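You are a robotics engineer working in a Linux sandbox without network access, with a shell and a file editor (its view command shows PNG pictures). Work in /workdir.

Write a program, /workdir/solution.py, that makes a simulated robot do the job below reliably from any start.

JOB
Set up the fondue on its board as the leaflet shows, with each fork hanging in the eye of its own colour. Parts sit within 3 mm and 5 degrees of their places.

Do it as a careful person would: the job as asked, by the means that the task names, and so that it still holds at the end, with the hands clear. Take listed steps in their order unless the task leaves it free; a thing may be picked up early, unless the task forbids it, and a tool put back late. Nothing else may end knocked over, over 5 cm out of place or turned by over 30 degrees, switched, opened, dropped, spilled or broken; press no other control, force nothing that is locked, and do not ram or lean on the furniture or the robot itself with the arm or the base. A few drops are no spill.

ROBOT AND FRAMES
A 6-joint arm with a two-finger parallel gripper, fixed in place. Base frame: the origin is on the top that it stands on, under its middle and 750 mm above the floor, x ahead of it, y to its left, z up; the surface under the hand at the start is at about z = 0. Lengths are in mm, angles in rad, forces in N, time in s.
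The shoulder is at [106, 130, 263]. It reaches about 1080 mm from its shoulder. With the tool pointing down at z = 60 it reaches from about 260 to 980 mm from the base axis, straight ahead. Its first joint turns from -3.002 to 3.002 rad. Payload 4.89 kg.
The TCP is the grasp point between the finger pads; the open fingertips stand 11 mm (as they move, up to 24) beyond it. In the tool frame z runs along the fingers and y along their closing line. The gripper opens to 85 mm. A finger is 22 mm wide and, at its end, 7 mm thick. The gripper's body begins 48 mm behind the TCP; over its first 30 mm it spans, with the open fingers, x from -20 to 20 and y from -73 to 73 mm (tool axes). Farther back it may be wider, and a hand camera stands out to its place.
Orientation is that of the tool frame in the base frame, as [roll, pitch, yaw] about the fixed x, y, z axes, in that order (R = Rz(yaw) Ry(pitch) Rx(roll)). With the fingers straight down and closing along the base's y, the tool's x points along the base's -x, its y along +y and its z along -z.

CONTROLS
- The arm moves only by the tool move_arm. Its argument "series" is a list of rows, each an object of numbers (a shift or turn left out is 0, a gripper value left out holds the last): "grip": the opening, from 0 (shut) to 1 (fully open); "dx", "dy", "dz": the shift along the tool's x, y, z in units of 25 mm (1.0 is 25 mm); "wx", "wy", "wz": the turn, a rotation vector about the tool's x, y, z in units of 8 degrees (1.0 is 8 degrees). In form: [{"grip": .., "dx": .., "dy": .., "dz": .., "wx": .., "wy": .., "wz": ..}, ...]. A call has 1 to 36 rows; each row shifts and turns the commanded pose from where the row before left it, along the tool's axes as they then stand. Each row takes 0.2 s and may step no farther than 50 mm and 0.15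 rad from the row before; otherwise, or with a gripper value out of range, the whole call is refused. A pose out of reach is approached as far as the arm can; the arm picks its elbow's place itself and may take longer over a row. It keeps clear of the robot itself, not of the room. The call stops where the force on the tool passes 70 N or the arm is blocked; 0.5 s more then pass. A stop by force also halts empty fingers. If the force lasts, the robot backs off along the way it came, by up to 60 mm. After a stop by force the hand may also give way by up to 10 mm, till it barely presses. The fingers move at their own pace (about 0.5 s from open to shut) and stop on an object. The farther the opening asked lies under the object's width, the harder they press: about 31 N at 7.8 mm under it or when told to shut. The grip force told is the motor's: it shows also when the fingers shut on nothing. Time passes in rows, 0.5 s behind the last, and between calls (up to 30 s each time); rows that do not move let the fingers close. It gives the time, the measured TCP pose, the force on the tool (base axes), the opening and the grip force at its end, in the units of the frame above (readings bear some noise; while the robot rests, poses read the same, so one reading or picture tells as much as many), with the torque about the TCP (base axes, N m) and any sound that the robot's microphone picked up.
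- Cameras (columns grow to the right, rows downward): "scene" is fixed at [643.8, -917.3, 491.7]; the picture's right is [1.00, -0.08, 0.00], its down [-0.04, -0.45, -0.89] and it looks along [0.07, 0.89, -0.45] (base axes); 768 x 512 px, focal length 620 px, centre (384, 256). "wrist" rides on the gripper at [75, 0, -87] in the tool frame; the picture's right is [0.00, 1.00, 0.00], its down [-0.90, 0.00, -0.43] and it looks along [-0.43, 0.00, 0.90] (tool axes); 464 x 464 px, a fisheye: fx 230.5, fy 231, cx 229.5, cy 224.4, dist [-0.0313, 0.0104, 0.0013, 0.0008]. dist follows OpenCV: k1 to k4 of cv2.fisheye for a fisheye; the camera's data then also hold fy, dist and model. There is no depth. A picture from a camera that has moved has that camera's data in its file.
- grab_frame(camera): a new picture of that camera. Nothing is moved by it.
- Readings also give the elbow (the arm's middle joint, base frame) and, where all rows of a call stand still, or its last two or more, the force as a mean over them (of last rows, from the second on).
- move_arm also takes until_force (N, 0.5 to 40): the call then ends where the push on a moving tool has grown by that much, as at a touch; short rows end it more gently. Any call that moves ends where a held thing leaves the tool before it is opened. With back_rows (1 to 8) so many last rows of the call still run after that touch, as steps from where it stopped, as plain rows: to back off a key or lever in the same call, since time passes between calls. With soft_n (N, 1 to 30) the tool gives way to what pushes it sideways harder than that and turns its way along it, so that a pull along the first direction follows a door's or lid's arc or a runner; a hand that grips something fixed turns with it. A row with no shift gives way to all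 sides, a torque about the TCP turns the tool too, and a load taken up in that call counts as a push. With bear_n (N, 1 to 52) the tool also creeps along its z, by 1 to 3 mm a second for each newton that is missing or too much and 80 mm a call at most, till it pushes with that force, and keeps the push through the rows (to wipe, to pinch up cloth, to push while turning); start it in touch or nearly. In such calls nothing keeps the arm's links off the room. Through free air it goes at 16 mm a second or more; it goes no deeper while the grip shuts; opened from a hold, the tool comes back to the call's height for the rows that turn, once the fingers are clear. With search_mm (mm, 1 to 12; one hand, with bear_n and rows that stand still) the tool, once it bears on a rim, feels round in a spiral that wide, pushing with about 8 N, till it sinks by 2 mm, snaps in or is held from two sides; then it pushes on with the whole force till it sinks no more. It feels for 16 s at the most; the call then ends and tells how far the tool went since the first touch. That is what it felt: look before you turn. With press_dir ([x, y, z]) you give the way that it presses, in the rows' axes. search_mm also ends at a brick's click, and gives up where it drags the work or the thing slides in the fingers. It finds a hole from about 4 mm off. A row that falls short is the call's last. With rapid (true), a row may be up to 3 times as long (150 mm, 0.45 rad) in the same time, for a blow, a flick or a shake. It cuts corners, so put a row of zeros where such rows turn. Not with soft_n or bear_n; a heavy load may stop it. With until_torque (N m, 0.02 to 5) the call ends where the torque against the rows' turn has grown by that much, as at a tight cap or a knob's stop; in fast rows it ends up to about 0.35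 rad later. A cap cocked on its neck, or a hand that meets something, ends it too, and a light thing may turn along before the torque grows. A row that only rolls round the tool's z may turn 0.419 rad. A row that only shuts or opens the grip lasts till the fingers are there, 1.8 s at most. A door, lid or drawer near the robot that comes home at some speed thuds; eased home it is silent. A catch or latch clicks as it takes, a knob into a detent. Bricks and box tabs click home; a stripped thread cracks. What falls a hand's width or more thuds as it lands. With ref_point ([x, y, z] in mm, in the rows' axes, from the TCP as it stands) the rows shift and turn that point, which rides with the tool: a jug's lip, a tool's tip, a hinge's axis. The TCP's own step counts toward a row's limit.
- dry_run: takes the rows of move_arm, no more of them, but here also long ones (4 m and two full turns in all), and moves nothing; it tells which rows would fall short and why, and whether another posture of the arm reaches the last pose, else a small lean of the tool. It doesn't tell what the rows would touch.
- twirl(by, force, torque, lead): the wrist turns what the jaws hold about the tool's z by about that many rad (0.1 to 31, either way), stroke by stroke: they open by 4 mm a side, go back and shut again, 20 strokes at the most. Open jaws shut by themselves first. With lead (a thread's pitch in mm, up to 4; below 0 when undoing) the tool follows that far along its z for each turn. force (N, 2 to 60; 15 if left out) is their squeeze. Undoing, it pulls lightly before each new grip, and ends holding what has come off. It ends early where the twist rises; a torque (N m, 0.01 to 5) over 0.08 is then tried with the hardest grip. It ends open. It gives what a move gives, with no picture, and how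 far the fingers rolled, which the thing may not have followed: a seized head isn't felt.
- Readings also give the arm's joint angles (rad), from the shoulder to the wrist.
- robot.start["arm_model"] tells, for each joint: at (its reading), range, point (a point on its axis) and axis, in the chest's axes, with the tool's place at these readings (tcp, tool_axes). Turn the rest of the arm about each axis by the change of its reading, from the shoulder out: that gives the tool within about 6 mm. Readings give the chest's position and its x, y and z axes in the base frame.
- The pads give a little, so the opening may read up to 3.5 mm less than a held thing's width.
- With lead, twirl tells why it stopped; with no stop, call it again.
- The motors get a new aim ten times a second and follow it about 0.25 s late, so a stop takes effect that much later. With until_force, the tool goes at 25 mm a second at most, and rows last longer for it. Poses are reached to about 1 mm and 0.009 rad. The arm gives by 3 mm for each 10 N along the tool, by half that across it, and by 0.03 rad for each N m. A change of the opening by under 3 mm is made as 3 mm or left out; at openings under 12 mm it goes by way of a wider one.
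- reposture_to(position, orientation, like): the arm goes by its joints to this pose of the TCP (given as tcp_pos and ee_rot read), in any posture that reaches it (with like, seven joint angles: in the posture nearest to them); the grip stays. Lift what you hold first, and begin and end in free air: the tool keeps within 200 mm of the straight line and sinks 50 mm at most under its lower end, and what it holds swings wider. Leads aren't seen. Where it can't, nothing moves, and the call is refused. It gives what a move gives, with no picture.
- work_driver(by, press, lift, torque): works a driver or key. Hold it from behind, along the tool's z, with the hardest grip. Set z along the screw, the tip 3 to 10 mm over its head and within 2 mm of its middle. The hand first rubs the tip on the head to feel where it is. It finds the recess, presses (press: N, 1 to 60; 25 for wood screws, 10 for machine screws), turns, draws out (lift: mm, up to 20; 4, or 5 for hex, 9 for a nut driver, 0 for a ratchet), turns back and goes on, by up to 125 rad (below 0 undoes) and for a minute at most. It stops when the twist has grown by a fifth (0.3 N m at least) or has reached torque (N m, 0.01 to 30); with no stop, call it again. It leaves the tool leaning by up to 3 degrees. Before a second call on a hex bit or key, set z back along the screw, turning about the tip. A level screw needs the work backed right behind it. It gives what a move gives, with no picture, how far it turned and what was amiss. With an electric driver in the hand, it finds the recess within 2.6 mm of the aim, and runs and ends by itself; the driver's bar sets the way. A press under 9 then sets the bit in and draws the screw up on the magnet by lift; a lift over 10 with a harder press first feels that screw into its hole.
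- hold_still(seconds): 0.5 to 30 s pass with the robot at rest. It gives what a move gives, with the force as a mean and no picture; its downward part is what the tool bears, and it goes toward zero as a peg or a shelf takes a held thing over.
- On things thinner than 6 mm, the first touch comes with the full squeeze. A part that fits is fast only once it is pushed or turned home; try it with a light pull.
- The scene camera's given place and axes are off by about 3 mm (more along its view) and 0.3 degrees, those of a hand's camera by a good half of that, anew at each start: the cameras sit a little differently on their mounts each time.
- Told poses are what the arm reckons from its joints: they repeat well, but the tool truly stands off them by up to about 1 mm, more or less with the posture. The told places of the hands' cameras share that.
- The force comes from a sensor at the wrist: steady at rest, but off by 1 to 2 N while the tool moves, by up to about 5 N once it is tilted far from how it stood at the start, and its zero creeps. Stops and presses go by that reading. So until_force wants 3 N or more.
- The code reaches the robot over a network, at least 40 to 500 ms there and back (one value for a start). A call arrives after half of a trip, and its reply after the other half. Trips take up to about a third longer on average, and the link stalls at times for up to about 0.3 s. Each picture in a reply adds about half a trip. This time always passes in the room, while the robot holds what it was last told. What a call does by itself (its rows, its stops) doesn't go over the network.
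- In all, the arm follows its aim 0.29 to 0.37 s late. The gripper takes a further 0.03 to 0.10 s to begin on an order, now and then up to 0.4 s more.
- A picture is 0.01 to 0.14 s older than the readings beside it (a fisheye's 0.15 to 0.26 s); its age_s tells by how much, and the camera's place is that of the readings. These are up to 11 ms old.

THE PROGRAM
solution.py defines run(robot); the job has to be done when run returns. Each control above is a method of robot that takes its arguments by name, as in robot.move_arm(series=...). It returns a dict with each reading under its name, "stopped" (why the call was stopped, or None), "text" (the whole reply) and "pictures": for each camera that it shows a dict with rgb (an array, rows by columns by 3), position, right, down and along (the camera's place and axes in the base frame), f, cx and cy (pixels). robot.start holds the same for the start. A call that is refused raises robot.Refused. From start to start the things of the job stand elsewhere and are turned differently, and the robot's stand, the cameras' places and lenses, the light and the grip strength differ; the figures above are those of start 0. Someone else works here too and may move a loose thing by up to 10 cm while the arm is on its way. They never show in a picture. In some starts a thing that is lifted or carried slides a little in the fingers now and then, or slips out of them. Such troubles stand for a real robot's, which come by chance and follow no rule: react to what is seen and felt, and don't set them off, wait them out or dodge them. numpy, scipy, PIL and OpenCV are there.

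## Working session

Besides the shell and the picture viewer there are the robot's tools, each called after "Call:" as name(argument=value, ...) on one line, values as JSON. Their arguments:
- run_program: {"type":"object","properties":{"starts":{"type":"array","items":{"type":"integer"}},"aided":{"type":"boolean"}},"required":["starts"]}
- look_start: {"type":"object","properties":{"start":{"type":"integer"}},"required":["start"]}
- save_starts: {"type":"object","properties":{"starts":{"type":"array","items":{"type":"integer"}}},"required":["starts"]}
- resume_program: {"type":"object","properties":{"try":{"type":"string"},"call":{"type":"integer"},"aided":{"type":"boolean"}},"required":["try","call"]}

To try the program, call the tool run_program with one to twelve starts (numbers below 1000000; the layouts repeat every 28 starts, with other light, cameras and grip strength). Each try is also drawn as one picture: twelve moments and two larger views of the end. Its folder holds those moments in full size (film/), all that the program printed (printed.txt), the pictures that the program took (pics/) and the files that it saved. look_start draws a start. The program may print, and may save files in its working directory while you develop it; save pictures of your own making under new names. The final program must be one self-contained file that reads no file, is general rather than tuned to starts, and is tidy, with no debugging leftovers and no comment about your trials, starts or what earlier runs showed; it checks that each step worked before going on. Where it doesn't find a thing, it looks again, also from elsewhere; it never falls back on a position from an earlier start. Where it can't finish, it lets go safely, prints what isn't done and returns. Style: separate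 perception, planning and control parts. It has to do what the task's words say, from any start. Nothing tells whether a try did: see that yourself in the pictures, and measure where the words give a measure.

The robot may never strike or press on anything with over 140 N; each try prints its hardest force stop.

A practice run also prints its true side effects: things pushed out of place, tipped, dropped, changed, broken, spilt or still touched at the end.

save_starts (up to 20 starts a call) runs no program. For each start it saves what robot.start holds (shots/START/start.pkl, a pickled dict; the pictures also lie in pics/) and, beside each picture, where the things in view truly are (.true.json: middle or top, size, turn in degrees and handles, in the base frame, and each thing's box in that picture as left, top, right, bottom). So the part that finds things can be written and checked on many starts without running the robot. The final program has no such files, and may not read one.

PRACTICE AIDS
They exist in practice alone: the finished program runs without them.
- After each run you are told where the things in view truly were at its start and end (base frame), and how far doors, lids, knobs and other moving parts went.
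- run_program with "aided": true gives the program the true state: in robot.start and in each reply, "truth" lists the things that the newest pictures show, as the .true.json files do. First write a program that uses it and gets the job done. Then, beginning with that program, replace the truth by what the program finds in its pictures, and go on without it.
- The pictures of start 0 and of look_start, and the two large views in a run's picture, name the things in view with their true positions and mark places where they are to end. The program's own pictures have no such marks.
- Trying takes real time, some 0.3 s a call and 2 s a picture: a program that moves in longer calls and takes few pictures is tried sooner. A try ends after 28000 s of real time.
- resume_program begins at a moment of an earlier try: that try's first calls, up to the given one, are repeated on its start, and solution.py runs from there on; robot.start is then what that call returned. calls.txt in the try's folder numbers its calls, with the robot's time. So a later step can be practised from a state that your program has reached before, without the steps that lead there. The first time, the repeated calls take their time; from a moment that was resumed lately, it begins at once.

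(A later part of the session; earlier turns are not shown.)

```bash
cd /workdir; cat src/c2_find.py src/f2_scout.py
```

```text
# ======================================================================================
# Perception: finding things
# ======================================================================================

class Floorplan:
    """What several views show, laid on level planes and seen from above."""

    def __init__(self, views, low, high, cell):
        self.views, self.low, self.cell = views, np.array(low[:2], float), cell
        self.size = tuple(int(n) for n in 4 * np.ceil((np.array(high[:2]) - self.low) / cell / 4))
        self.maps = {}

    def layers(self, z):
        """Each view with the pixel and the weight of each cell of the plane at this height."""
        x, y = np.meshgrid(*(self.low[i] + self.cell * (np.arange(0, self.size[i], 4) + 1.5) for i in (0, 1)))
        points = np.stack([x, y, np.full_like(x, z)], -1)
        for view in self.views:
            sight = view.camera[:3, 3] - points
            weight = np.clip(sight[..., 2], 0, None) * 400 ** 3 / np.linalg.norm(sight, axis=-1) ** 4
            pixels = cv2.resize(view.project(points).astype(np.float32), self.size)
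            yield view, pixels, cv2.resize(weight.astype(np.float32), self.size) * view.sample(view.look("free"), pixels)

    def blend(self, key, z, draw, unseen):
        if (key, z) not in self.maps:
            total, weights = 0.004 * unseen, 0.004
            for view, pixels, weight in self.layers(z):
                total, weights = total + weight * draw(view, pixels), weights + weight
            self.maps[key, z] = total / weights
        return self.maps[key, z]

    def look(self, name, z):
        return self.blend(name, z, lambda view, pixels: view.sample(view.look(name), pixels), 0.3)

    def slope(self, cue, either, z):
        """The cue's gradient as complex numbers of size up to one; their angle is doubled where the sign is free."""
        def draw(view, pixels):
            image = cv2.GaussianBlur(view.sample(view.rgb @ np.float32(cue), pixels), (0, 0), 0.7)
            g = (cv2.Sobel(image, cv2.CV_32F, 1, 0) + 1j * cv2.Sobel(image, cv2.CV_32F, 0, 1)) / 8
            return g * g / (np.abs(g) ** 2 + 36) if either else -g / np.sqrt(np.abs(g) ** 2 + 36)
        return self.blend((tuple(cue), either), z, draw, 0.0)

    def gather(self, image, offsets, weights):
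        """For each cell, the weighted sum of the image at these offsets from it."""
        cells = np.round(offsets / self.cell).astype(int)
        pad = np.abs(cells).max()
        image, total = np.pad(image, pad, mode="edge"), 0
        for (i, j), weight in zip(cells + pad, weights):
            total = total + weight * image[j:j + self.size[1], i:i + self.size[0]]
        return total


def circle(*radii):
    return np.vstack([r * heading(np.arange(n) * TURN / n)[:, :2] for r in radii for n in [int(min(r, 14)) + 4]])


def lattice(xs, ys):
    return np.array([(x, y) for x in xs for y in ys], float)


def on_leaflet(look, up, *across):
    _, y, z = carry(LEAFLET_FACE, (0, up, 0))
    return look, round(z), lattice(across, [y])


def fork_signs(colour):
    return [(colour, 0, lattice(range(-58, -5, 8), [-2, 2])), ("not " + colour, 0, lattice(range(-58, -5, 16), [-14, 14])),
            ("not " + colour, 0, lattice([-76, 10], [-3, 3]))]


# What a thing shows from above: kinds of surface, each at a height and at points round the thing's origin.
SIGNS = {
    "fondue board": [("wood", 16, lattice(range(-135, 136, 45), [-78, -30, 30, 78])),
                     ("not wood", 16, lattice(range(-120, 121, 40), [-108, 108])),
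                     ("not wood", 16, lattice([-168, 168], range(-60, 61, 30)))],
    "leaflet": [on_leaflet("red", -81, -123, -114, -105, 73, 91), on_leaflet("wood", -108, -122, -70, 103, 127),
                on_leaflet("pale", -95, -178, -25, 0, 25, 178), on_leaflet("wood", 56, -140, -85, -25, 20, 78, 163),
                on_leaflet("pale", 8, -185, -105, -10, 85, 190)],
    "burner cup": [("grey", 24, circle(12, 24)), ("pale", 0, circle(42))],
    "fuel tin": [("blue", 40, circle(6, 15)), ("not blue", 40, circle(32))],
    "flame ring": [("yellow", 16, circle(16, 24)), ("not yellow", 16, circle(4, 37))],
    "snuffer": [("dark", 27, circle(3)), ("not dark", 9, circle(16)), ("grey", 9, circle(16))],
    "iron stand": [("dark", 85, circle(55)), ("grey", 85, circle(55)), ("not dark", 85, circle(34, 74))],
    "fondue pot": [("red", 70, circle(68)), ("not red", 70, circle(25, 55))],
    "pot lid": [("red", 12, circle(35, 50, 64)), ("not red", 12, circle(82)), ("not red", 36, circle(5))],
    **{f"{colour} fork": fork_signs(colour) for colour in COLOURS},
}
TOPPLED_SIGNS = {
    "fuel tin": [("blue", 19, circle(10)), ("not blue", 19, lattice([-31, 31], [0])),
                 ("not blue", -10, circle(1)), ("not blue", 52, circle(1))],
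    "snuffer": [("dark", 23, circle(4)), ("not dark", 23, lattice([-15, 15], [0])), ("not dark", 40, circle(1))],
    "iron stand": [("dark", 80, circle(55)), ("dark", 20, LEGS), ("not dark", 20, circle(20))],
}
TURN_STEPS = {"fondue board": np.arange(0, 180, 4) * DEG, "leaflet": np.arange(0, 360, 4) * DEG,
              **{f"{colour} fork": np.arange(0, 180, 7.5) * DEG for colour in COLOURS}}


def sign_score(plan, signs, T):
    """For each cell, how well the signs show if their thing's pose T is shifted there."""
    score = 1.0
    for look, height, points in signs:
        placed = carry(T, np.column_stack([points, np.full(len(points), height)]))
        levels, weights = 2 * np.round(placed[:, 2] / 2), np.full(len(points), np.float32(1 / len(points)))
        share = sum(plan.gather(plan.look(look.split()[-1], z), placed[levels == z, :2], weights)
                    for z in np.unique(levels))
        score = score * (0.03 + 0.97 * (1 - share if look.startswith("not") else share))
    return score


def rim_score(plan, shape, z):
    """How well the shape's level, upward-facing rims lie on edges."""
    e = shape.outline[(shape.outline["girth"] == 0) & (shape.outline["cap"][:, 2] > 0) & ~shape.outline["crease"]]
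    kinds = np.column_stack([e["cue"], e["either"], e["at"][:, 2]])
    total = 0
    for kind in np.unique(kinds, axis=0):
        group = e[(kinds == kind).all(1)]
        out = (group["wall"][:, 0] - 1j * group["wall"][:, 1]).astype(np.complex64)
        total = total + plan.gather(plan.slope(kind[:3], bool(kind[3]), z + kind[4]), group["at"][:, :2],
                                    out ** 2 if kind[3] else out).real
    return np.maximum(total / len(e), 0)


def peaks(plan, score, blur, count):
    """The place and the cell of each of the highest scores."""
    score = cv2.GaussianBlur(score, (0, 0), blur)
    for _ in range(count):
        j, i = np.unravel_index(score.argmax(), score.shape)
        yield plan.low + plan.cell * np.array([i, j]), (j, i)
        cv2.circle(score, (int(i), int(j)), int(35 / plan.cell), 0, -1)


def candidates(plan, name, z):
    """The likeliest (x, y, yaw) of a thing whose origin is at this height."""
    best, best_yaw = np.zeros(plan.size[::-1]), np.zeros(plan.size[::-1])
    for yaw in TURN_STEPS.get(name, [0.0]):
        score = sign_score(plan, SIGNS[name], flat(0, 0, z, yaw))
        best_yaw[score > best] = yaw
        best = np.maximum(best, score)
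    if name not in TURN_STEPS:
        best = np.sqrt(best) * rim_score(plan, SHAPES[name], z)
    return [(*place, best_yaw[cell]) for place, cell in peaks(plan, best, 1.2 if name in TURN_STEPS else 0.5, 5)]


def best_views(views, point, count=4):
    """The nearest of the views that have this point in sight."""
    seeing = [view for view in views if view.sees(np.array([point]))[0]]
    return sorted(seeing, key=lambda view: np.linalg.norm(view.camera[:3, 3] - point))[:count]


def fits_at(views, world, name, x, y, z, yaw):
    """Fits of a thing that begin at a candidate; they try the turns that the signs leave open."""
    shape, others = world.shapes[name], world.solids(name)
    views = best_views(views, np.array([x, y, z + 20]), 6 if name in (BOARD, "leaflet") else 4)
    if name in FORKS:
        guesses = [lying(x, y, z, yaw), lying(*((x, y, z) - FORK_HANDLE * heading(yaw)), yaw + np.pi)]
    elif name == BOARD:
        guesses = [flat(x, y, z, yaw), flat(x, y, z, yaw + np.pi)]
    elif name in PARTS and shape.symmetry:
        T = fit_pose(views, shape, flat(x, y, z), others=others).pose
        guesses = [max((T @ spin(Z, turn) for turn in np.arange(0, TURN / shape.symmetry, 5 * DEG)),
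                       key=lambda guess: likeness(views, shape, guess, others))]
    else:
        guesses = [flat(x, y, z, yaw)]
    return [fit_pose(views, shape, guess, others=others) for guess in guesses]


def askew_fit(views, world, name, T):
    """The best fit of a part that rests near this pose with one side up on something."""
    views, shape, others = best_views(views, T[:3, 3] + 20 * Z, 5), world.shapes[name], world.solids(name)
    frame = flat(*T[:3, 3], yaw_of(T))
    axes = (X, -X) if name in FORKS else heading(np.arange(8) * 45 * DEG)
    guesses = [frame @ shift(z=rise) @ spin(axis, lean * DEG) @ inverse(frame) @ T
               for axis in axes for lean, rise in ((8, 4), (18, 10))]
    return best_first(fit_pose(views, shape, guess, ASKEW, others=others, reaches=(7, 5, 4, 3, 2, 1.5, 1.5))
                      for guess in guesses)[0]


def overlaps(world, name, T):
    """Whether a part at this pose would be inside another thing."""
    balls = world.shapes[name].balls
    return name in PARTS and (nearest(world.solids(name), carry(T, balls[:, :3])) < 0.15 * balls[:, 3]).mean() > 0.1


def find(plan, world, name, levels=(0.0,)):
    """Fits of a thing that stands at one of these heights in the floorplan; the best come first."""
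    fits = [fit for z in levels for x, y, yaw in candidates(plan, name, z)
            for fit in fits_at(plan.views, world, name, x, y, z, yaw) if not overlaps(world, name, fit.pose)]
    return best_first(fits)


def find_toppled(plan, world, name):
    """Fits of a part that lies on its side or upside down; the best come first."""
    if name not in TOPPLING:
        return []
    shape, others, fits = world.shapes[name], world.solids(name), []

    def near(T):
        return best_views(plan.views, T[:3, 3])

    for tilt, z in product(TOPPLING[name].tilts, (0, BOARD_TOP)):
        turned = [flat(0, 0, z, yaw) @ tilted(name, tilt) for yaw in np.arange(0, 360, 15) * DEG]
        guesses = [shift(*place) @ T for T in turned
                   for place, _ in peaks(plan, sign_score(plan, TOPPLED_SIGNS[name], T), 1.0, 5)]
        rough = [slide_onto_edges(near(T), shape, T, others) for T in guesses if not overlaps(world, name, T)]
        fits += [fit_pose(near(fit.pose), shape, fit.pose, freedom, others=others)
                 for fit in best_first(rough)[:5] for freedom in (ON_TABLE, ASKEW)]
    return best_first(fits)


def find_anyhow(plan, world, name, levels, maybe_toppled):
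    """As find, but a part that doesn't show clearly may also rest askew, or lie toppled."""
    fits = find(plan, world, name, levels)
    merit = fits[0].merit if fits else 0
    if name not in PARTS or merit > CLEAR or len(plan.views) < 2:
        return fits
    odd = [askew_fit(plan.views, world, name, fit.pose) for fit in fits[:2]]
    if maybe_toppled and merit < SURE:
        odd += find_toppled(plan, world, name)
    return best_first(fits + [fit for fit in odd if fit.merit > 1.25 * merit])


def read_eye_colours(views, board):
    """The colours of the board's eyes, in their order along it."""
    score = np.zeros((len(EYES), len(COLOURS)))
    for i, eye in enumerate(EYES):
        points = carry(board, eye + np.pad(circle(9.5), ((0, 0), (0, 1))) - 2 * Z)
        for view in views:
            pixels, seen = view.project(points)[None], view.sees(points)
            score[i] += [np.sum(view.sample(view.look(colour), pixels)[0] * seen) for colour in COLOURS]
    return [COLOURS[k] for k in linear_sum_assignment(score, maximize=True)[1]]


# ======================================================================================
# Looking round
# ======================================================================================

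FINDING_ORDER = [BOARD, "leaflet", "pot lid", "fondue pot", "iron stand", *FORKS,
                 "fuel tin", "flame ring", "snuffer", "burner cup"]
WORKSPACE = (-200, -1000), (1300, 700)
LOW_THINGS = Box(ORIGIN, (170, -1000, 0), (1400, 800, 100))

# Where the camera looks (distance and bearing from the first joint), which way it faces from there, and its slant.
FAN = [(430, 25, 0, 10), (640, 12, 65, 22), (860, 16, 0, 28), (860, -12, 0, 28), (600, -22, 65, 22), (430, -20, 0, 10),
       (860, -40, 0, 28), (780, -68, 0, 28), (460, -68, 0, 10)]
WIDER_FAN = [(600, -95, 0, 22), (620, -50, -65, 22), (930, -26, 0, 33), (650, -5, -65, 22), (930, 4, 0, 33),
             (780, 40, 0, 28), (500, 60, 0, 15)]


class Scout:
    """Moves the hand's camera about to find things and to check on them."""

    def __init__(self, pilot):
        self.pilot, self.arm, self.world = pilot, pilot.arm, pilot.world
        self.trusted = set()  # things that were doubted at a glance, and then found in their place

    def look(self):
        """A view from where the hand is. Loose things near by that it doesn't show in their place come into doubt."""
        world, load, view = self.world, self.pilot.load, self.arm.look()
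        if load:
            world.poses[load.name] = view.tool @ load.in_hand
        skipped = {*world.seated, *world.doubts, *self.trusted, load and load.name}
        for name, T in world.poses.items():
            if name in FINDING_ORDER and name not in skipped and np.linalg.norm(T[:3, 3] - view.camera[:3, 3]) < 450:
                fit = self.fit(name, [view], freedom=NUDGED, reaches=(3, 2, 1.5))
                if fit.points > (40 if name in PARTS else 150) and fit.support < 0.12:
                    world.doubts.add(name)
        return view

    def bearing(self, place):
        return np.arctan2(*(place - self.pilot.kin.base)[1::-1])

    def view_of(self, target, distance, turn, slants):
        """A view of a place, facing this far round from the arm's own direction; None if that is out of reach."""
        for slant, farther in product(slants, (0, 60, 130)):
            tool = looking_at(target, distance + farther, self.bearing(target) + turn * DEG, slant * DEG)
            if self.pilot.is_free(tool, Arm.FULL_GAP) and self.pilot.go(tool, Arm.FULL_GAP):
                return self.look()
        return None

    def views_round(self, target, distance, turns=(0, 70, -70)):
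        views = [self.view_of(target, distance, turn, (25, 38, 12, 50)) for turn in turns]
        return [view for view in views if view]

    def sweep(self, fan):
        views = [self.view_of(self.pilot.kin.base * (1, 1, 0) + reach * heading(bearing * DEG),
                              440 / np.cos(slant * DEG), turn, [slant]) for reach, bearing, turn, slant in fan]
        return [view for view in views if view]

    # ---- the first survey

    def survey(self):
        world = self.world
        world.poses.clear()
        world.unseen = [Box(ORIGIN, (200, -1000, 0), (1400, 800, TALLEST))]
        self.pilot.rise_to(TALLEST + 70)
        views = self.sweep(FAN)
        if not self.identify_landmarks(views):
            views += self.sweep(WIDER_FAN)
            if not self.identify_landmarks(views):
                raise Trouble("the board or the leaflet is nowhere to be seen")
        world.unseen = [LOW_THINGS]
        self.calibrate()
        self.identify("leaflet", views)
        missing = [name for name in FINDING_ORDER[2:] if not self.identify(name, views)]
        if missing:
            views += self.sweep(WIDER_FAN)
            for name in missing:
                self.identify(name, views)
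        world.place_fork_rest()
        world.outline_table()
        world.unseen = []

    def identify_landmarks(self, views):
        """Finds the board and the leaflet. The board's likeliest place gives a first measure of the camera's mount."""
        for fit in find(Floorplan(views, *WORKSPACE, 5), self.world, BOARD)[:1]:
            calibrate(best_views(views, fit.pose[:3, 3], 7), self.world.shapes[BOARD], fit.pose)
        return self.identify(BOARD, views) and self.identify("leaflet", views)

    def identify(self, name, views, levels=None):
        """Finds a thing anywhere in the views. Places that are in doubt get a closer view, which is added to them."""
        visited = []
        while True:
            plan = Floorplan(views, *WORKSPACE, 2 if name in PARTS else 5)
            fits = find(plan, self.world, name, levels or [FORK_REST_HEIGHT if name in FORKS else 0])
            if not fits:
                return False
            rivals = [fit for fit in fits[1:] if np.linalg.norm(fit.pose[:3, 3] - fits[0].pose[:3, 3]) > 15]
            doubtful = [fit for fit in [fits[0], *rivals[:2]] if fit.merit > 0.7 * fits[0].merit]
            fresh = [fit.pose[:3, 3] for fit in doubtful
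                     if all(np.linalg.norm(fit.pose[:3, 3] - place) > 80 for place in visited)]
            if (len(doubtful) == 1 and fits[0].merit > SURE) or not fresh or len(visited) > 3:
                break
            visited.append(fresh[0])
            views += self.views_round(fresh[0], 260 if name in PARTS else 420, (35, -35))
        if fits[0].merit > LIKELY:
            self.world.relocate(name, fits[0].pose)
            self.world.doubts.discard(name)
        return fits[0].merit > LIKELY

    def calibrate(self):
        """Measures the board, the colours of its eyes and the camera's mount from several sides."""
        world = self.world
        for _ in range(3):
            if BOARD in world.doubts and not self.search(BOARD):
                break
            views = [self.view_of(carry(world.poses[BOARD], (x, 0, 20)), distance, turn, slants)
                     for x, distance, turn, slants in ((-30, 270, 0, [0, 12]), (50, 280, -100, [25, 12]),
                                                       (50, 280, 100, [25, 12]), (20, 330, 0, [42, 30]))]
            views = [view for view in views if view]
            world.relocate(BOARD, self.fit(BOARD, views[-1:]).pose)
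            if len(views) > 1 and min(self.fit(BOARD, [view]).merit for view in views) > LIKELY:
                world.eye_colours = read_eye_colours(views, world.poses[BOARD])
                world.shapes[BOARD] = board_shape(world.eye_colours)
                world.relocate(BOARD, calibrate(views, world.shapes[BOARD], world.poses[BOARD], world.solids(BOARD)))
                return
            world.doubts.add(BOARD)
        raise Trouble("the board can't be measured")

    # ---- single things

    def fit(self, name, views, guess=None, **options):
        guess = self.world.poses[name] if guess is None else guess
        return fit_pose(views, self.world.shapes[name], guess, others=self.world.solids(name), **options)

    def measure(self, name, views):
        freedom = ASKEW / 2 if is_askew(name, self.world.poses[name]) else ON_TABLE
        return best_fit(views, SHAPES[name], self.world.poses[name], freedom=freedom, others=self.world.solids(name))

    def levels(self, name):
        """The heights at which a thing may stand."""
        if name in FORKS:
            return FORK_REST_HEIGHT, FORK_RADIUS, BOARD_TOP + FORK_RADIUS
        return sorted({0.0, BOARD_TOP, PARTS[name].seat[2, 3]}) if name in PARTS else (0.0,)

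    def search(self, name):
        """Finds a thing that may have moved: first round its last place, then all over the table."""
        world = self.world
        last = world.poses.get(name)
        world.doubts.add(name)
        if last is not None and self.search_round(name, last):
            if np.linalg.norm((world.poses[name] - last)[:3, 3]) < 4:
                self.trusted.add(name)
            return True
        unseen, world.unseen = world.unseen, [LOW_THINGS]
        try:
            self.pilot.rise_to(150)
            views = self.sweep(FAN + WIDER_FAN)
            if self.identify(name, views, self.levels(name)):
                return True
            fits = find_toppled(Floorplan(views, *WORKSPACE, 3), world, name)
            return bool(fits) and self.search_round(name, fits[0].pose)
        finally:
            world.unseen = unseen

    def search_round(self, name, T):
        """Looks for a thing near this pose, with more views unless the first show it standing flat."""
        world, place, views = self.world, T[:3, 3] * (1, 1, 0), []
        room = world.with_poses({name: T}).whereabouts(name)
        facing = wrap(yaw_of(T) + 90 * DEG - self.bearing(place)) / DEG if name == "leaflet" else 0
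        for turns, is_last in (((35, -35), False), ((100, -100, 0), True)):
            views += self.views_round(place + room.high / 3 * Z, room.radius + 90, facing + np.array(turns))
            others = world.with_poses(dict.fromkeys(world.doubts | set(world.seated if name == BOARD else [])))
            plan = Floorplan(views, place - room.radius, place + room.radius, room.radius / 110)
            fits = find_anyhow(plan, others, name, self.levels(name), is_last) if views else []
            if fits and fits[0].merit > SURE and (is_last or not is_askew(name, fits[0].pose)):
                world.relocate(name, fits[0].pose)
                world.doubts.discard(name)
                return True
        return False

    def board_is_there(self, view):
        """Checks the board in a view, and takes up any small shift of it."""
        world = self.world
        fit = self.fit(BOARD, [view], freedom=np.array([4, 4, 0.15, 0.001, 0.001, 0.015]))
        shifted = np.abs(carry(fit.pose, EYES[[0, -1]]) - carry(world.poses[BOARD], EYES[[0, -1]])).max()
        if fit.points > 150 and fit.support > 0.5 and shifted > 2:
            world.relocate(BOARD, fit.pose)
        support, points = pooled_support(view, world, [BOARD, *world.seated])
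        return support > 0.3 or points < 40

    def fit_in_seat(self, name, views):
        """The part's fit at its seat; it has no support if it leads away from there."""
        seat = self.world.seat(name)
        if name in FORKS:
            seat = seat @ spin(Z, yaw_of(self.world.poses[name]) - yaw_of(seat))
        fit = self.fit(name, views, seat, freedom=NUDGED * (1, 1, 1, 1, 1, 2))
        distance, angle = misfit(name, fit.pose, seat)
        return Fit(fit.pose, fit.support * (distance < 2.8 and angle < 4 * DEG), fit.points)

    def is_seated(self, name, views, least_merit=LIKELY):
        """Whether the part is in its place; closer views are taken if these leave it open."""
        if self.fit_in_seat(name, views).merit > least_merit:
            return True
        fit = self.fit_in_seat(name, self.views_round(self.world.seat(name)[:3, 3] + 15 * Z, 230, (50, -50)))
        return fit.merit > least_merit or fit.points < 40

    def inspect(self):
        """Checks the board and all that has been put on it."""
        world = self.world
        views = self.views_round(carry(world.poses[BOARD], (20, 0, 70)), 330, (0, 100, -100))
        if not all([self.board_is_there(view) for view in views]) or BOARD in world.doubts:
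            world.doubts.add(BOARD)
            raise Trouble("the board is not where it was")
        for name in list(world.seated):
            if self.fit_in_seat(name, views).points > 60 and not self.is_seated(name, views, 0.15):
                world.seated.remove(name)
                world.doubts.add(name)
```

```bash
cd /workdir; cat src/g_job.py src/f_arm.py
```

```text
# ======================================================================================
# The job
# ======================================================================================

NEAR = 42.0  # how far before a grasp the last look is taken
PROBES = [(0, 0), (1, 0), (-1, 0), (0, 1), (0, -1), (2, 0)]  # steps round a seat that a part has missed
MAX_TROUBLES, MAX_MOVES = 7, 50


def centred(in_hand, hold):
    """The part's pose in the tool frame once the pads have squared it up between them."""
    return step(difference(ORIGIN, in_hand @ hold.entry) * (1, 0, 1, 0, 1, 0)) @ inverse(hold.tool)


class Job:
    def __init__(self, robot):
        self.world = World()
        self.pilot = Pilot(robot, self.world)
        self.arm, self.kin, self.scout = self.pilot.arm, self.pilot.kin, Scout(self.pilot)
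        self.leaflet_home = None  # set while the leaflet stands aside
        self.bumps = 0  # in a row; each makes the next try take another hold
        self.shaken = False  # whether something may have hit what is on the board

    # ---- taking

    def approach(self, transfers):
        first = 3 * self.bumps % len(transfers)
        for transfer in (transfers[first:] + transfers[:first])[:15]:
            hold = transfer.hold
            grasp = transfer.source @ hold.entry
            if self.pilot.go(grasp @ shift(z=-BACK_OFF), hold.width + hold.play, [grasp, moved(grasp, LIFT * Z)]):
                return transfer
        raise Bump("no way to reach it")

    def aim(self, name, views):
        """Measures the part, with one more view from where the hand now is."""
        views.append(self.scout.look())
        fit = self.scout.measure(name, views)
        newest = self.scout.fit(name, views[-1:], fit.pose, reaches=())
        if fit.merit < LIKELY or newest.support < 0.5 * fit.support:
            self.world.doubts.add(name)
            raise Trouble("it is not where it was")
        self.world.poses[name] = fit.pose
        self.world.doubts.discard(name)
        if self.world.doubts:
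            raise Trouble("something near it has moved")

    def take(self, transfers):
        arm, world = self.arm, self.world
        transfer = self.approach(transfers)
        name, hold, views = transfer.name, transfer.hold, []
        world.poses[name] = transfer.source
        self.aim(name, views)
        check(arm.line(world.poses[name] @ hold.entry @ shift(z=-NEAR), 8, until_force=9))
        self.aim(name, views)
        world.doubts.add(name)
        if name in world.seated:
            world.seated.remove(name)
        grasp = world.poses[name] @ hold.entry
        check(arm.line(grasp, 5, until_force=9) or arm.settle(grasp, within=0.6))
        arm.grip(0)
        if abs(arm.gap - hold.width + 0.5) > 3:
            raise Bump("the fingers missed it")
        self.pilot.load = Load(name, hold, centred(inverse(arm.pose) @ world.poses[name], hold), -arm.pose[2, :3])
        check(arm.line(moved(arm.pose, LIFT * Z), 8))
        self.check_load()
        return transfer

    # ---- putting

    def holds_load(self):
        return self.arm.gap > self.pilot.load.hold.width / 2

    def check_load(self):
        self.arm.rest()
        if not self.holds_load():
            raise Trouble("it slipped out of the fingers")

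    def tool_over(self, target, height):
        return moved(target, height * Z) @ inverse(self.pilot.load.in_hand)

    def carry_over(self, spot):
        """Brings the load over its seat or over a spot on the table, and gives the pose that it is to take there."""
        load = self.pilot.load
        hover = PARTS[load.name].hover if spot is None else LIFT
        for target in plan_targets(self.kin, self.world, load.name, load.hold, spot, self.arm.joints)[:6]:
            if self.pilot.go(self.tool_over(target, hover), then=[self.tool_over(target, 0)]):
                return target
        return None

    def lower(self, target, entry):
        """Lowers the load till it touches, lining it up shortly before it enters. Tells how far short it stays."""
        arm, load = self.arm, self.pilot.load
        before = self.tool_over(target, entry + 8)
        foot = carry(load.in_hand, (0, 0, -FORK_BLADE if load.name in FORKS else 0))
        if not (arm.line(before, 3, until_force=5) or arm.settle(before, foot)):
            arm.line(self.tool_over(target, -8), 1.5 if entry < 30 else 4, until_force=5)
        self.check_load()
        return (arm.pose @ load.in_hand)[2, 3] - target[2, 3]

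    def is_home(self, target, short):
        """A part that stays short of its seat is caught on the rim, unless it has slid down in the fingers."""
        name, entry = self.pilot.load.name, PARTS[self.pilot.load.name].entry
        if short < entry - 3 or name in FORKS:
            return short < entry / 2 or name not in FORKS
        view, others = self.scout.look(), self.world.solids(name)
        home, caught = (likeness([view], SHAPES[name], moved(target, height * Z), others) for height in (0, entry))
        return home > caught

    def feel_for_seat(self, target):
        """Lowers the load into its seat, trying first the way that makes up for a slide in the fingers."""
        arm, load = self.arm, self.pilot.load
        entry, pace = PARTS[load.name].entry, 4.5 if load.name in FORKS else 2.7
        way = unit(np.cross(Z, arm.pose[:3, 1]))
        way *= -1 if way @ arm.pose[:3, :3] @ load.first_down > 0 else 1
        for along, across in PROBES:
            aim = moved(target, pace * (along * way + across * np.cross(Z, way)))
            height = (arm.pose @ load.in_hand)[2, 3] - target[2, 3]
            check(arm.line(self.tool_over(aim, height), 5))
            short = self.lower(aim, entry)
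            if self.is_home(aim, short):
                return
            check(arm.line(self.tool_over(aim, max(short, entry) + 12), 5))
        raise Trouble("it does not go into its seat")

    def let_go(self):
        arm, load = self.arm, self.pilot.load
        self.world.poses[load.name] = arm.pose @ load.in_hand
        arm.grip(load.hold.width + 0.6 * load.hold.play)
        self.pilot.load = None
        check(arm.line(arm.pose @ shift(z=-BACK_OFF), 15))

    def seat(self):
        world, name = self.world, self.pilot.load.name
        target = self.carry_over(None)
        if target is None:
            raise Bump("no way to carry it")
        on_board = inverse(world.poses[BOARD]) @ target
        if not self.scout.board_is_there(self.scout.look()) or BOARD in world.doubts:
            world.doubts.add(BOARD)
            raise Trouble("the board is not where it was")
        target = world.poses[BOARD] @ on_board
        self.feel_for_seat(target)
        self.let_go()
        world.poses[name] = target
        if not self.scout.is_seated(name, [self.scout.look()]):
            raise Trouble("it does not sit right")
        world.seated.append(name)
        world.doubts.discard(name)

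    def set_down(self, spots):
        name = self.pilot.load.name
        for spot in spots:
            target = self.carry_over(spot)
            if target is not None:
                self.lower(target, 0)
                self.let_go()
                self.world.poses[name] = target
                if not is_askew(name, target):
                    self.aim(name, [])
                return
        raise Trouble("no free spot to set it down")

    def move_leaflet(self, target):
        """Takes the leaflet by its top edge and stands it at a pose near by."""
        arm, world = self.arm, self.world
        if not self.scout.search("leaflet"):
            raise Trouble("the leaflet is not where it was")
        for grip in LEAFLET_GRIPS:
            start, end = world.poses["leaflet"] @ grip, target @ grip
            if self.pilot.go(start @ shift(z=-BACK_OFF), 50, [start, end, end @ shift(z=-BACK_OFF)]):
                break
        else:
            raise Trouble("no way to reach the leaflet")
        world.doubts.add("leaflet")
        check(arm.line(start, 6, until_force=6))
        arm.grip(0)
        if arm.gap < 0.5:
            raise Trouble("the fingers missed the leaflet")
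        check(arm.line(moved(start, 6 * Z), 2) or arm.line(moved(end, 6 * Z), 6) or arm.line(end, 2))
        arm.grip(50)
        world.poses["leaflet"] = target
        check(arm.line(arm.pose @ shift(z=-BACK_OFF), 15))
        self.scout.search("leaflet")

    # ---- troubles

    def free_hand(self):
        """Opens the fingers and draws them back from what is close to them."""
        arm = self.arm
        if arm.reading["finger_force"] > 5:
            arm.grip(min(arm.gap + 15, Arm.FULL_GAP))
        if Clearance(self.kin, self.world.solids())(arm.joints, arm.gap)[0] < 10:
            arm.line(arm.pose @ shift(z=-NEAR), 5, until_force=12)

    def recover(self):
        """Gets the hand free and empty after a trouble."""
        arm, pilot, world = self.arm, self.pilot, self.world
        arm.rest()
        load = pilot.load
        if load and self.holds_load():
            if BOARD in world.doubts:
                pilot.rise_to(world.whereabouts(BOARD).high + 60)
            self.set_down(free_spots(world, load.name))
            return
        if load:
            world.poses[load.name], pilot.load = arm.pose @ load.in_hand, None
            self.shaken |= nearest(world.shapes[BOARD].solids_at(world.poses[BOARD]), arm.pose[:3, 3] * (1, 1, 0)) < 100
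        self.free_hand()

    def clear_doubts(self):
        """Finds again what may have moved. A part that doesn't show up is looked for once more in its turn."""
        world = self.world
        for name in FINDING_ORDER:
            if name in world.doubts:
                if name in world.poses:
                    self.pilot.rise_to(world.whereabouts(name).high + 50)
                if name == BOARD:
                    self.scout.calibrate()
                elif not self.scout.search(name) and name in PARTS:
                    world.poses.pop(name, None)
                world.doubts.discard(name)

    def persist(self, action):
        """Tries an action till it gets through."""
        self.bumps = 0
        for attempt in range(MAX_TROUBLES):
            try:
                if attempt:
                    self.recover()
                return action()
            except Trouble as trouble:
                note(trouble)
                reason = trouble
                if isinstance(trouble, Bump):
                    self.bumps += 1
                    self.shaken = True
        raise Lost(reason)

    def give_up(self):
        """Stands the load on whatever is under it, and clears the hand."""
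        arm = self.arm
        arm.rest()
        if self.pilot.load and self.holds_load():
            arm.line(moved(arm.pose, -arm.pose[2, 3] * Z), 3, until_force=5)
        self.pilot.load = None
        self.free_hand()
        self.pilot.rise_to(arm.pose[2, 3] + 100)

    # ---- the whole

    def remaining(self):
        return [name for name in PARTS if name not in self.world.seated]

    def plan(self, name):
        """The transfers to try next for this part. What stands over its seat has to go first."""
        kin, world = self.kin, self.world
        later = list(PARTS)[list(PARTS).index(name) + 1:] if name in STACK else []
        over = [other for other in later if other in world.poses
                and np.linalg.norm((world.poses[other] - world.seat(name))[:2, 3]) < 70]
        if over:
            return plan_parking(kin, world, max(over, key=lambda other: world.poses[other][2, 3]))
        cost, transfers = plan_move(kin, world, name)
        home = world.poses["leaflet"] if self.leaflet_home is None else self.leaflet_home
        aside = plan_leaflet_shift(kin, world, name, home, cost)
        if aside is None:
            return transfers
        self.leaflet_home = home
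        self.move_leaflet(aside)
        self.clear_doubts()
        return plan_move(kin, world, name)[1]

    def advance(self):
        """One move toward seating the next part."""
        self.clear_doubts()
        if self.shaken:
            self.scout.inspect()
            self.shaken = False
            self.clear_doubts()
        name = self.remaining()[0]
        if name not in self.world.poses and not self.scout.search(name):
            raise Lost(f"the {name} is nowhere to be seen")
        transfers = self.plan(name)
        if not transfers:
            self.world.doubts.add(name)
            raise Trouble(f"there is no hold on the {name}")
        transfer = self.take(transfers)
        if transfer.spot is None:
            self.seat()
        else:
            self.set_down([transfer.spot])

    def return_leaflet(self):
        self.clear_doubts()
        self.move_leaflet(self.leaflet_home)
        self.leaflet_home = None

    def final_look(self):
        self.clear_doubts()
        self.scout.inspect()

    def assemble(self):
        self.persist(self.scout.survey)
        for _ in range(MAX_MOVES):
            count = len(self.world.seated)
            self.persist(self.advance)
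            if self.leaflet_home is not None and len(self.world.seated) > count:
                self.persist(self.return_leaflet)
            if not self.remaining():
                self.persist(self.final_look)
            if not self.remaining():
                return
        raise Lost("the parts don't stay in their places")


def note(trouble):
    pass


def run(robot):
    job = Job(robot)
    try:
        job.assemble()
        print("The fondue is set up.")
    except Lost as reason:
        job.give_up()
        print(f"Stopped, since {reason}. Not in place: {', '.join(job.remaining())}.")


# ======================================================================================
# Control
# ======================================================================================

class Trouble(Exception):
    """A step did not go as planned."""


class Bump(Trouble):
    """The arm met something, or did not get where it was sent."""


class Lost(Exception):
    """A thing can't be found or can't be brought to its place."""


class Arm:
    """Moves the tool along poses and keeps the newest readings."""
    FULL_GAP, MAX_ROWS = 85.0, 36

    def __init__(self, robot):
        self.robot, self.reading = robot, robot.start
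        self.mount = np.eye(4)

    @property
    def pose(self):
        return pose(self.reading["tcp_pos"], Rotation.from_euler("xyz", self.reading["ee_rot"]).as_matrix())

    @property
    def joints(self):
        return np.delete(np.array(self.reading["joint angles"], float), 2)

    @property
    def gap(self):
        return float(self.reading["finger_gap"])

    @property
    def force(self):
        return np.array(self.reading.get("mean force", self.reading["contact_force"]), float)

    @staticmethod
    def row(A, B):
        d = difference(A, B)
        return dict(zip(("dx", "dy", "dz", "wx", "wy", "wz"), map(float, np.r_[d[:3] / 25, d[3:] / (8 * DEG)])))

    def send(self, rows, **options):
        try:
            self.reading = self.robot.move_arm(series=rows, **options)
        except self.robot.Refused as refusal:
            return f"the move was refused: {refusal}"
        return self.reading["stopped"]

    def follow(self, path, stride=42.0, gap=None, **options):
        """Runs through a dense list of poses, easing in and out. Gives the reason if the call was stopped."""
        steps = np.diff(path[:, :3, 3], axis=0)
        shifts = np.linalg.norm(steps, axis=1)
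        bends = np.r_[0, np.linalg.norm(np.diff(unit(steps), axis=0), axis=1)] * (shifts > 2)
        turns = Rotation.from_matrix(path[:-1, :3, :3].transpose(0, 2, 1) @ path[1:, :3, :3]).magnitude()
        marks = np.r_[0, np.cumsum(np.maximum(shifts, turns * 330) / stride + bends + 1e-9)]
        count = int(marks[-1] + 2.2) if marks[-1] > 0.25 else 1
        paces = np.minimum(np.minimum(np.arange(count) + 0.7, count - 0.3 - np.arange(count)) / 2, 1)
        stops = []
        for at in np.interp(np.cumsum(paces) / paces.sum() * marks[-1], marks, np.arange(len(path))):
            i = min(int(at), len(path) - 2)
            stops.append(path[i] @ step(difference(path[i], path[i + 1]) * (at - i)))
        for first in range(0, count, self.MAX_ROWS):
            poses = [self.pose] + stops[first:first + self.MAX_ROWS]
            if np.linalg.norm(poses[1][:3, 3] - poses[0][:3, 3]) > 49 or \
                    np.linalg.norm(difference(*poses[:2])[3:]) > 0.148:
                return "the arm is off its path"
            rows = [self.row(A, B) for A, B in zip(poses, poses[1:])]
            if gap is not None:
                rows[0]["grip"] = gap / self.FULL_GAP
            stopped = self.send(rows, **options)
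            if stopped:
                return stopped
        if np.linalg.norm(self.pose[:3, 3] - path[-1][:3, 3]) > 12:
            return "the arm fell short"
        return None

    def line(self, target, stride=25.0, **options):
        return self.follow(straight(self.pose, target), stride, **options)

    def settle(self, target, point=(0, 0, 0), within=0.35):
        """Small corrections till this point of the tool is over its place at target."""
        for _ in range(3):
            if np.linalg.norm((carry(self.pose, point) - carry(target, point))[:2]) < within:
                break
            stopped = self.send([self.row(self.pose, target), {"dx": 0.0}])
            if stopped:
                return stopped
        return None

    def grip(self, gap):
        self.send([{"grip": gap / self.FULL_GAP}, {"dx": 0.0}, {"dx": 0.0}])

    def rest(self, seconds=0.6):
        self.reading = self.robot.hold_still(seconds=seconds)

    def can_follow(self, poses):
        poses = [self.pose, *poses]
        try:
            reply = self.robot.dry_run(series=[self.row(A, B) for A, B in zip(poses, poses[1:])])
        except self.robot.Refused:
            return False
        return not reply.get("would fall short")

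    def look(self):
        """A picture from the hand's camera, taken once the arm has come to rest."""
        self.rest(0.5)
        picture = self.robot.grab_frame(camera="wrist")["pictures"]["wrist"]
        return View(picture, self.pose, self.gap, self.mount)


def check(stopped):
    if stopped and "left the tool" in stopped:
        raise Trouble("it slipped out of the fingers")
    if stopped:
        raise Bump(stopped)


@dataclass
class Load:
    name: str
    hold: Hold
    in_hand: np.ndarray  # the part's pose in the tool frame
    first_down: np.ndarray  # which way was down in the tool frame when it was taken


class Pilot:
    """Takes the hand and its load along planned routes."""
    SAG = 14.0  # room that is kept under a load, since it may slide

    def __init__(self, robot, world):
        self.arm, self.kin, self.world = Arm(robot), Kinematics(robot.start), world
        self.load = None

    def clearance(self):
        held = self.load and self.load.name
        return Clearance(self.kin, self.world.solids(held) + self.world.hazards(held))

    def route(self, target, gap):
        goal, load, balls, upright = self.kin.solve(target)[0], self.load, None, None
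        if self.kin.slack(goal) < JOINT_SLACK / 2:
            return None
        if load:
            own = SHAPES[load.name].balls
            balls = np.column_stack([carry(load.in_hand, own[:, :3]), own[:, 3]])
            if load.name not in FORKS and load.hold.seats:
                upright = load.in_hand[:3, 2]
                balls = np.vstack([balls, balls - self.SAG * np.r_[upright, 0]])
        path = plan_route(self.clearance(), self.arm.joints, goal, gap, balls, upright)
        return None if path is None else self.kin.forward(path)

    def go(self, target, gap=None, then=()):
        """Goes to target, if there is a way there and on through the poses that are to follow."""
        path = self.route(target, self.arm.gap if gap is None else max(gap, self.arm.gap))
        if path is None:
            return False
        if not self.arm.can_follow([*path[np.linspace(0, len(path) - 1, min(len(path), 30)).astype(int)][1:], *then]):
            return False
        check(self.arm.follow(path, 32 if self.load else 42, gap))
        return True

    def rise_to(self, height):
        """Takes the hand straight up, as far as it gets without touching anything."""
        if self.arm.pose[2, 3] < height:
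            self.arm.line(moved(self.arm.pose, (height - self.arm.pose[2, 3]) * Z), 5, until_force=12)

    def is_free(self, target, gap):
        q = self.kin.solve(target)
        return self.kin.slack(q)[0] > JOINT_SLACK and self.clearance()(q, gap)[0] > 5
```

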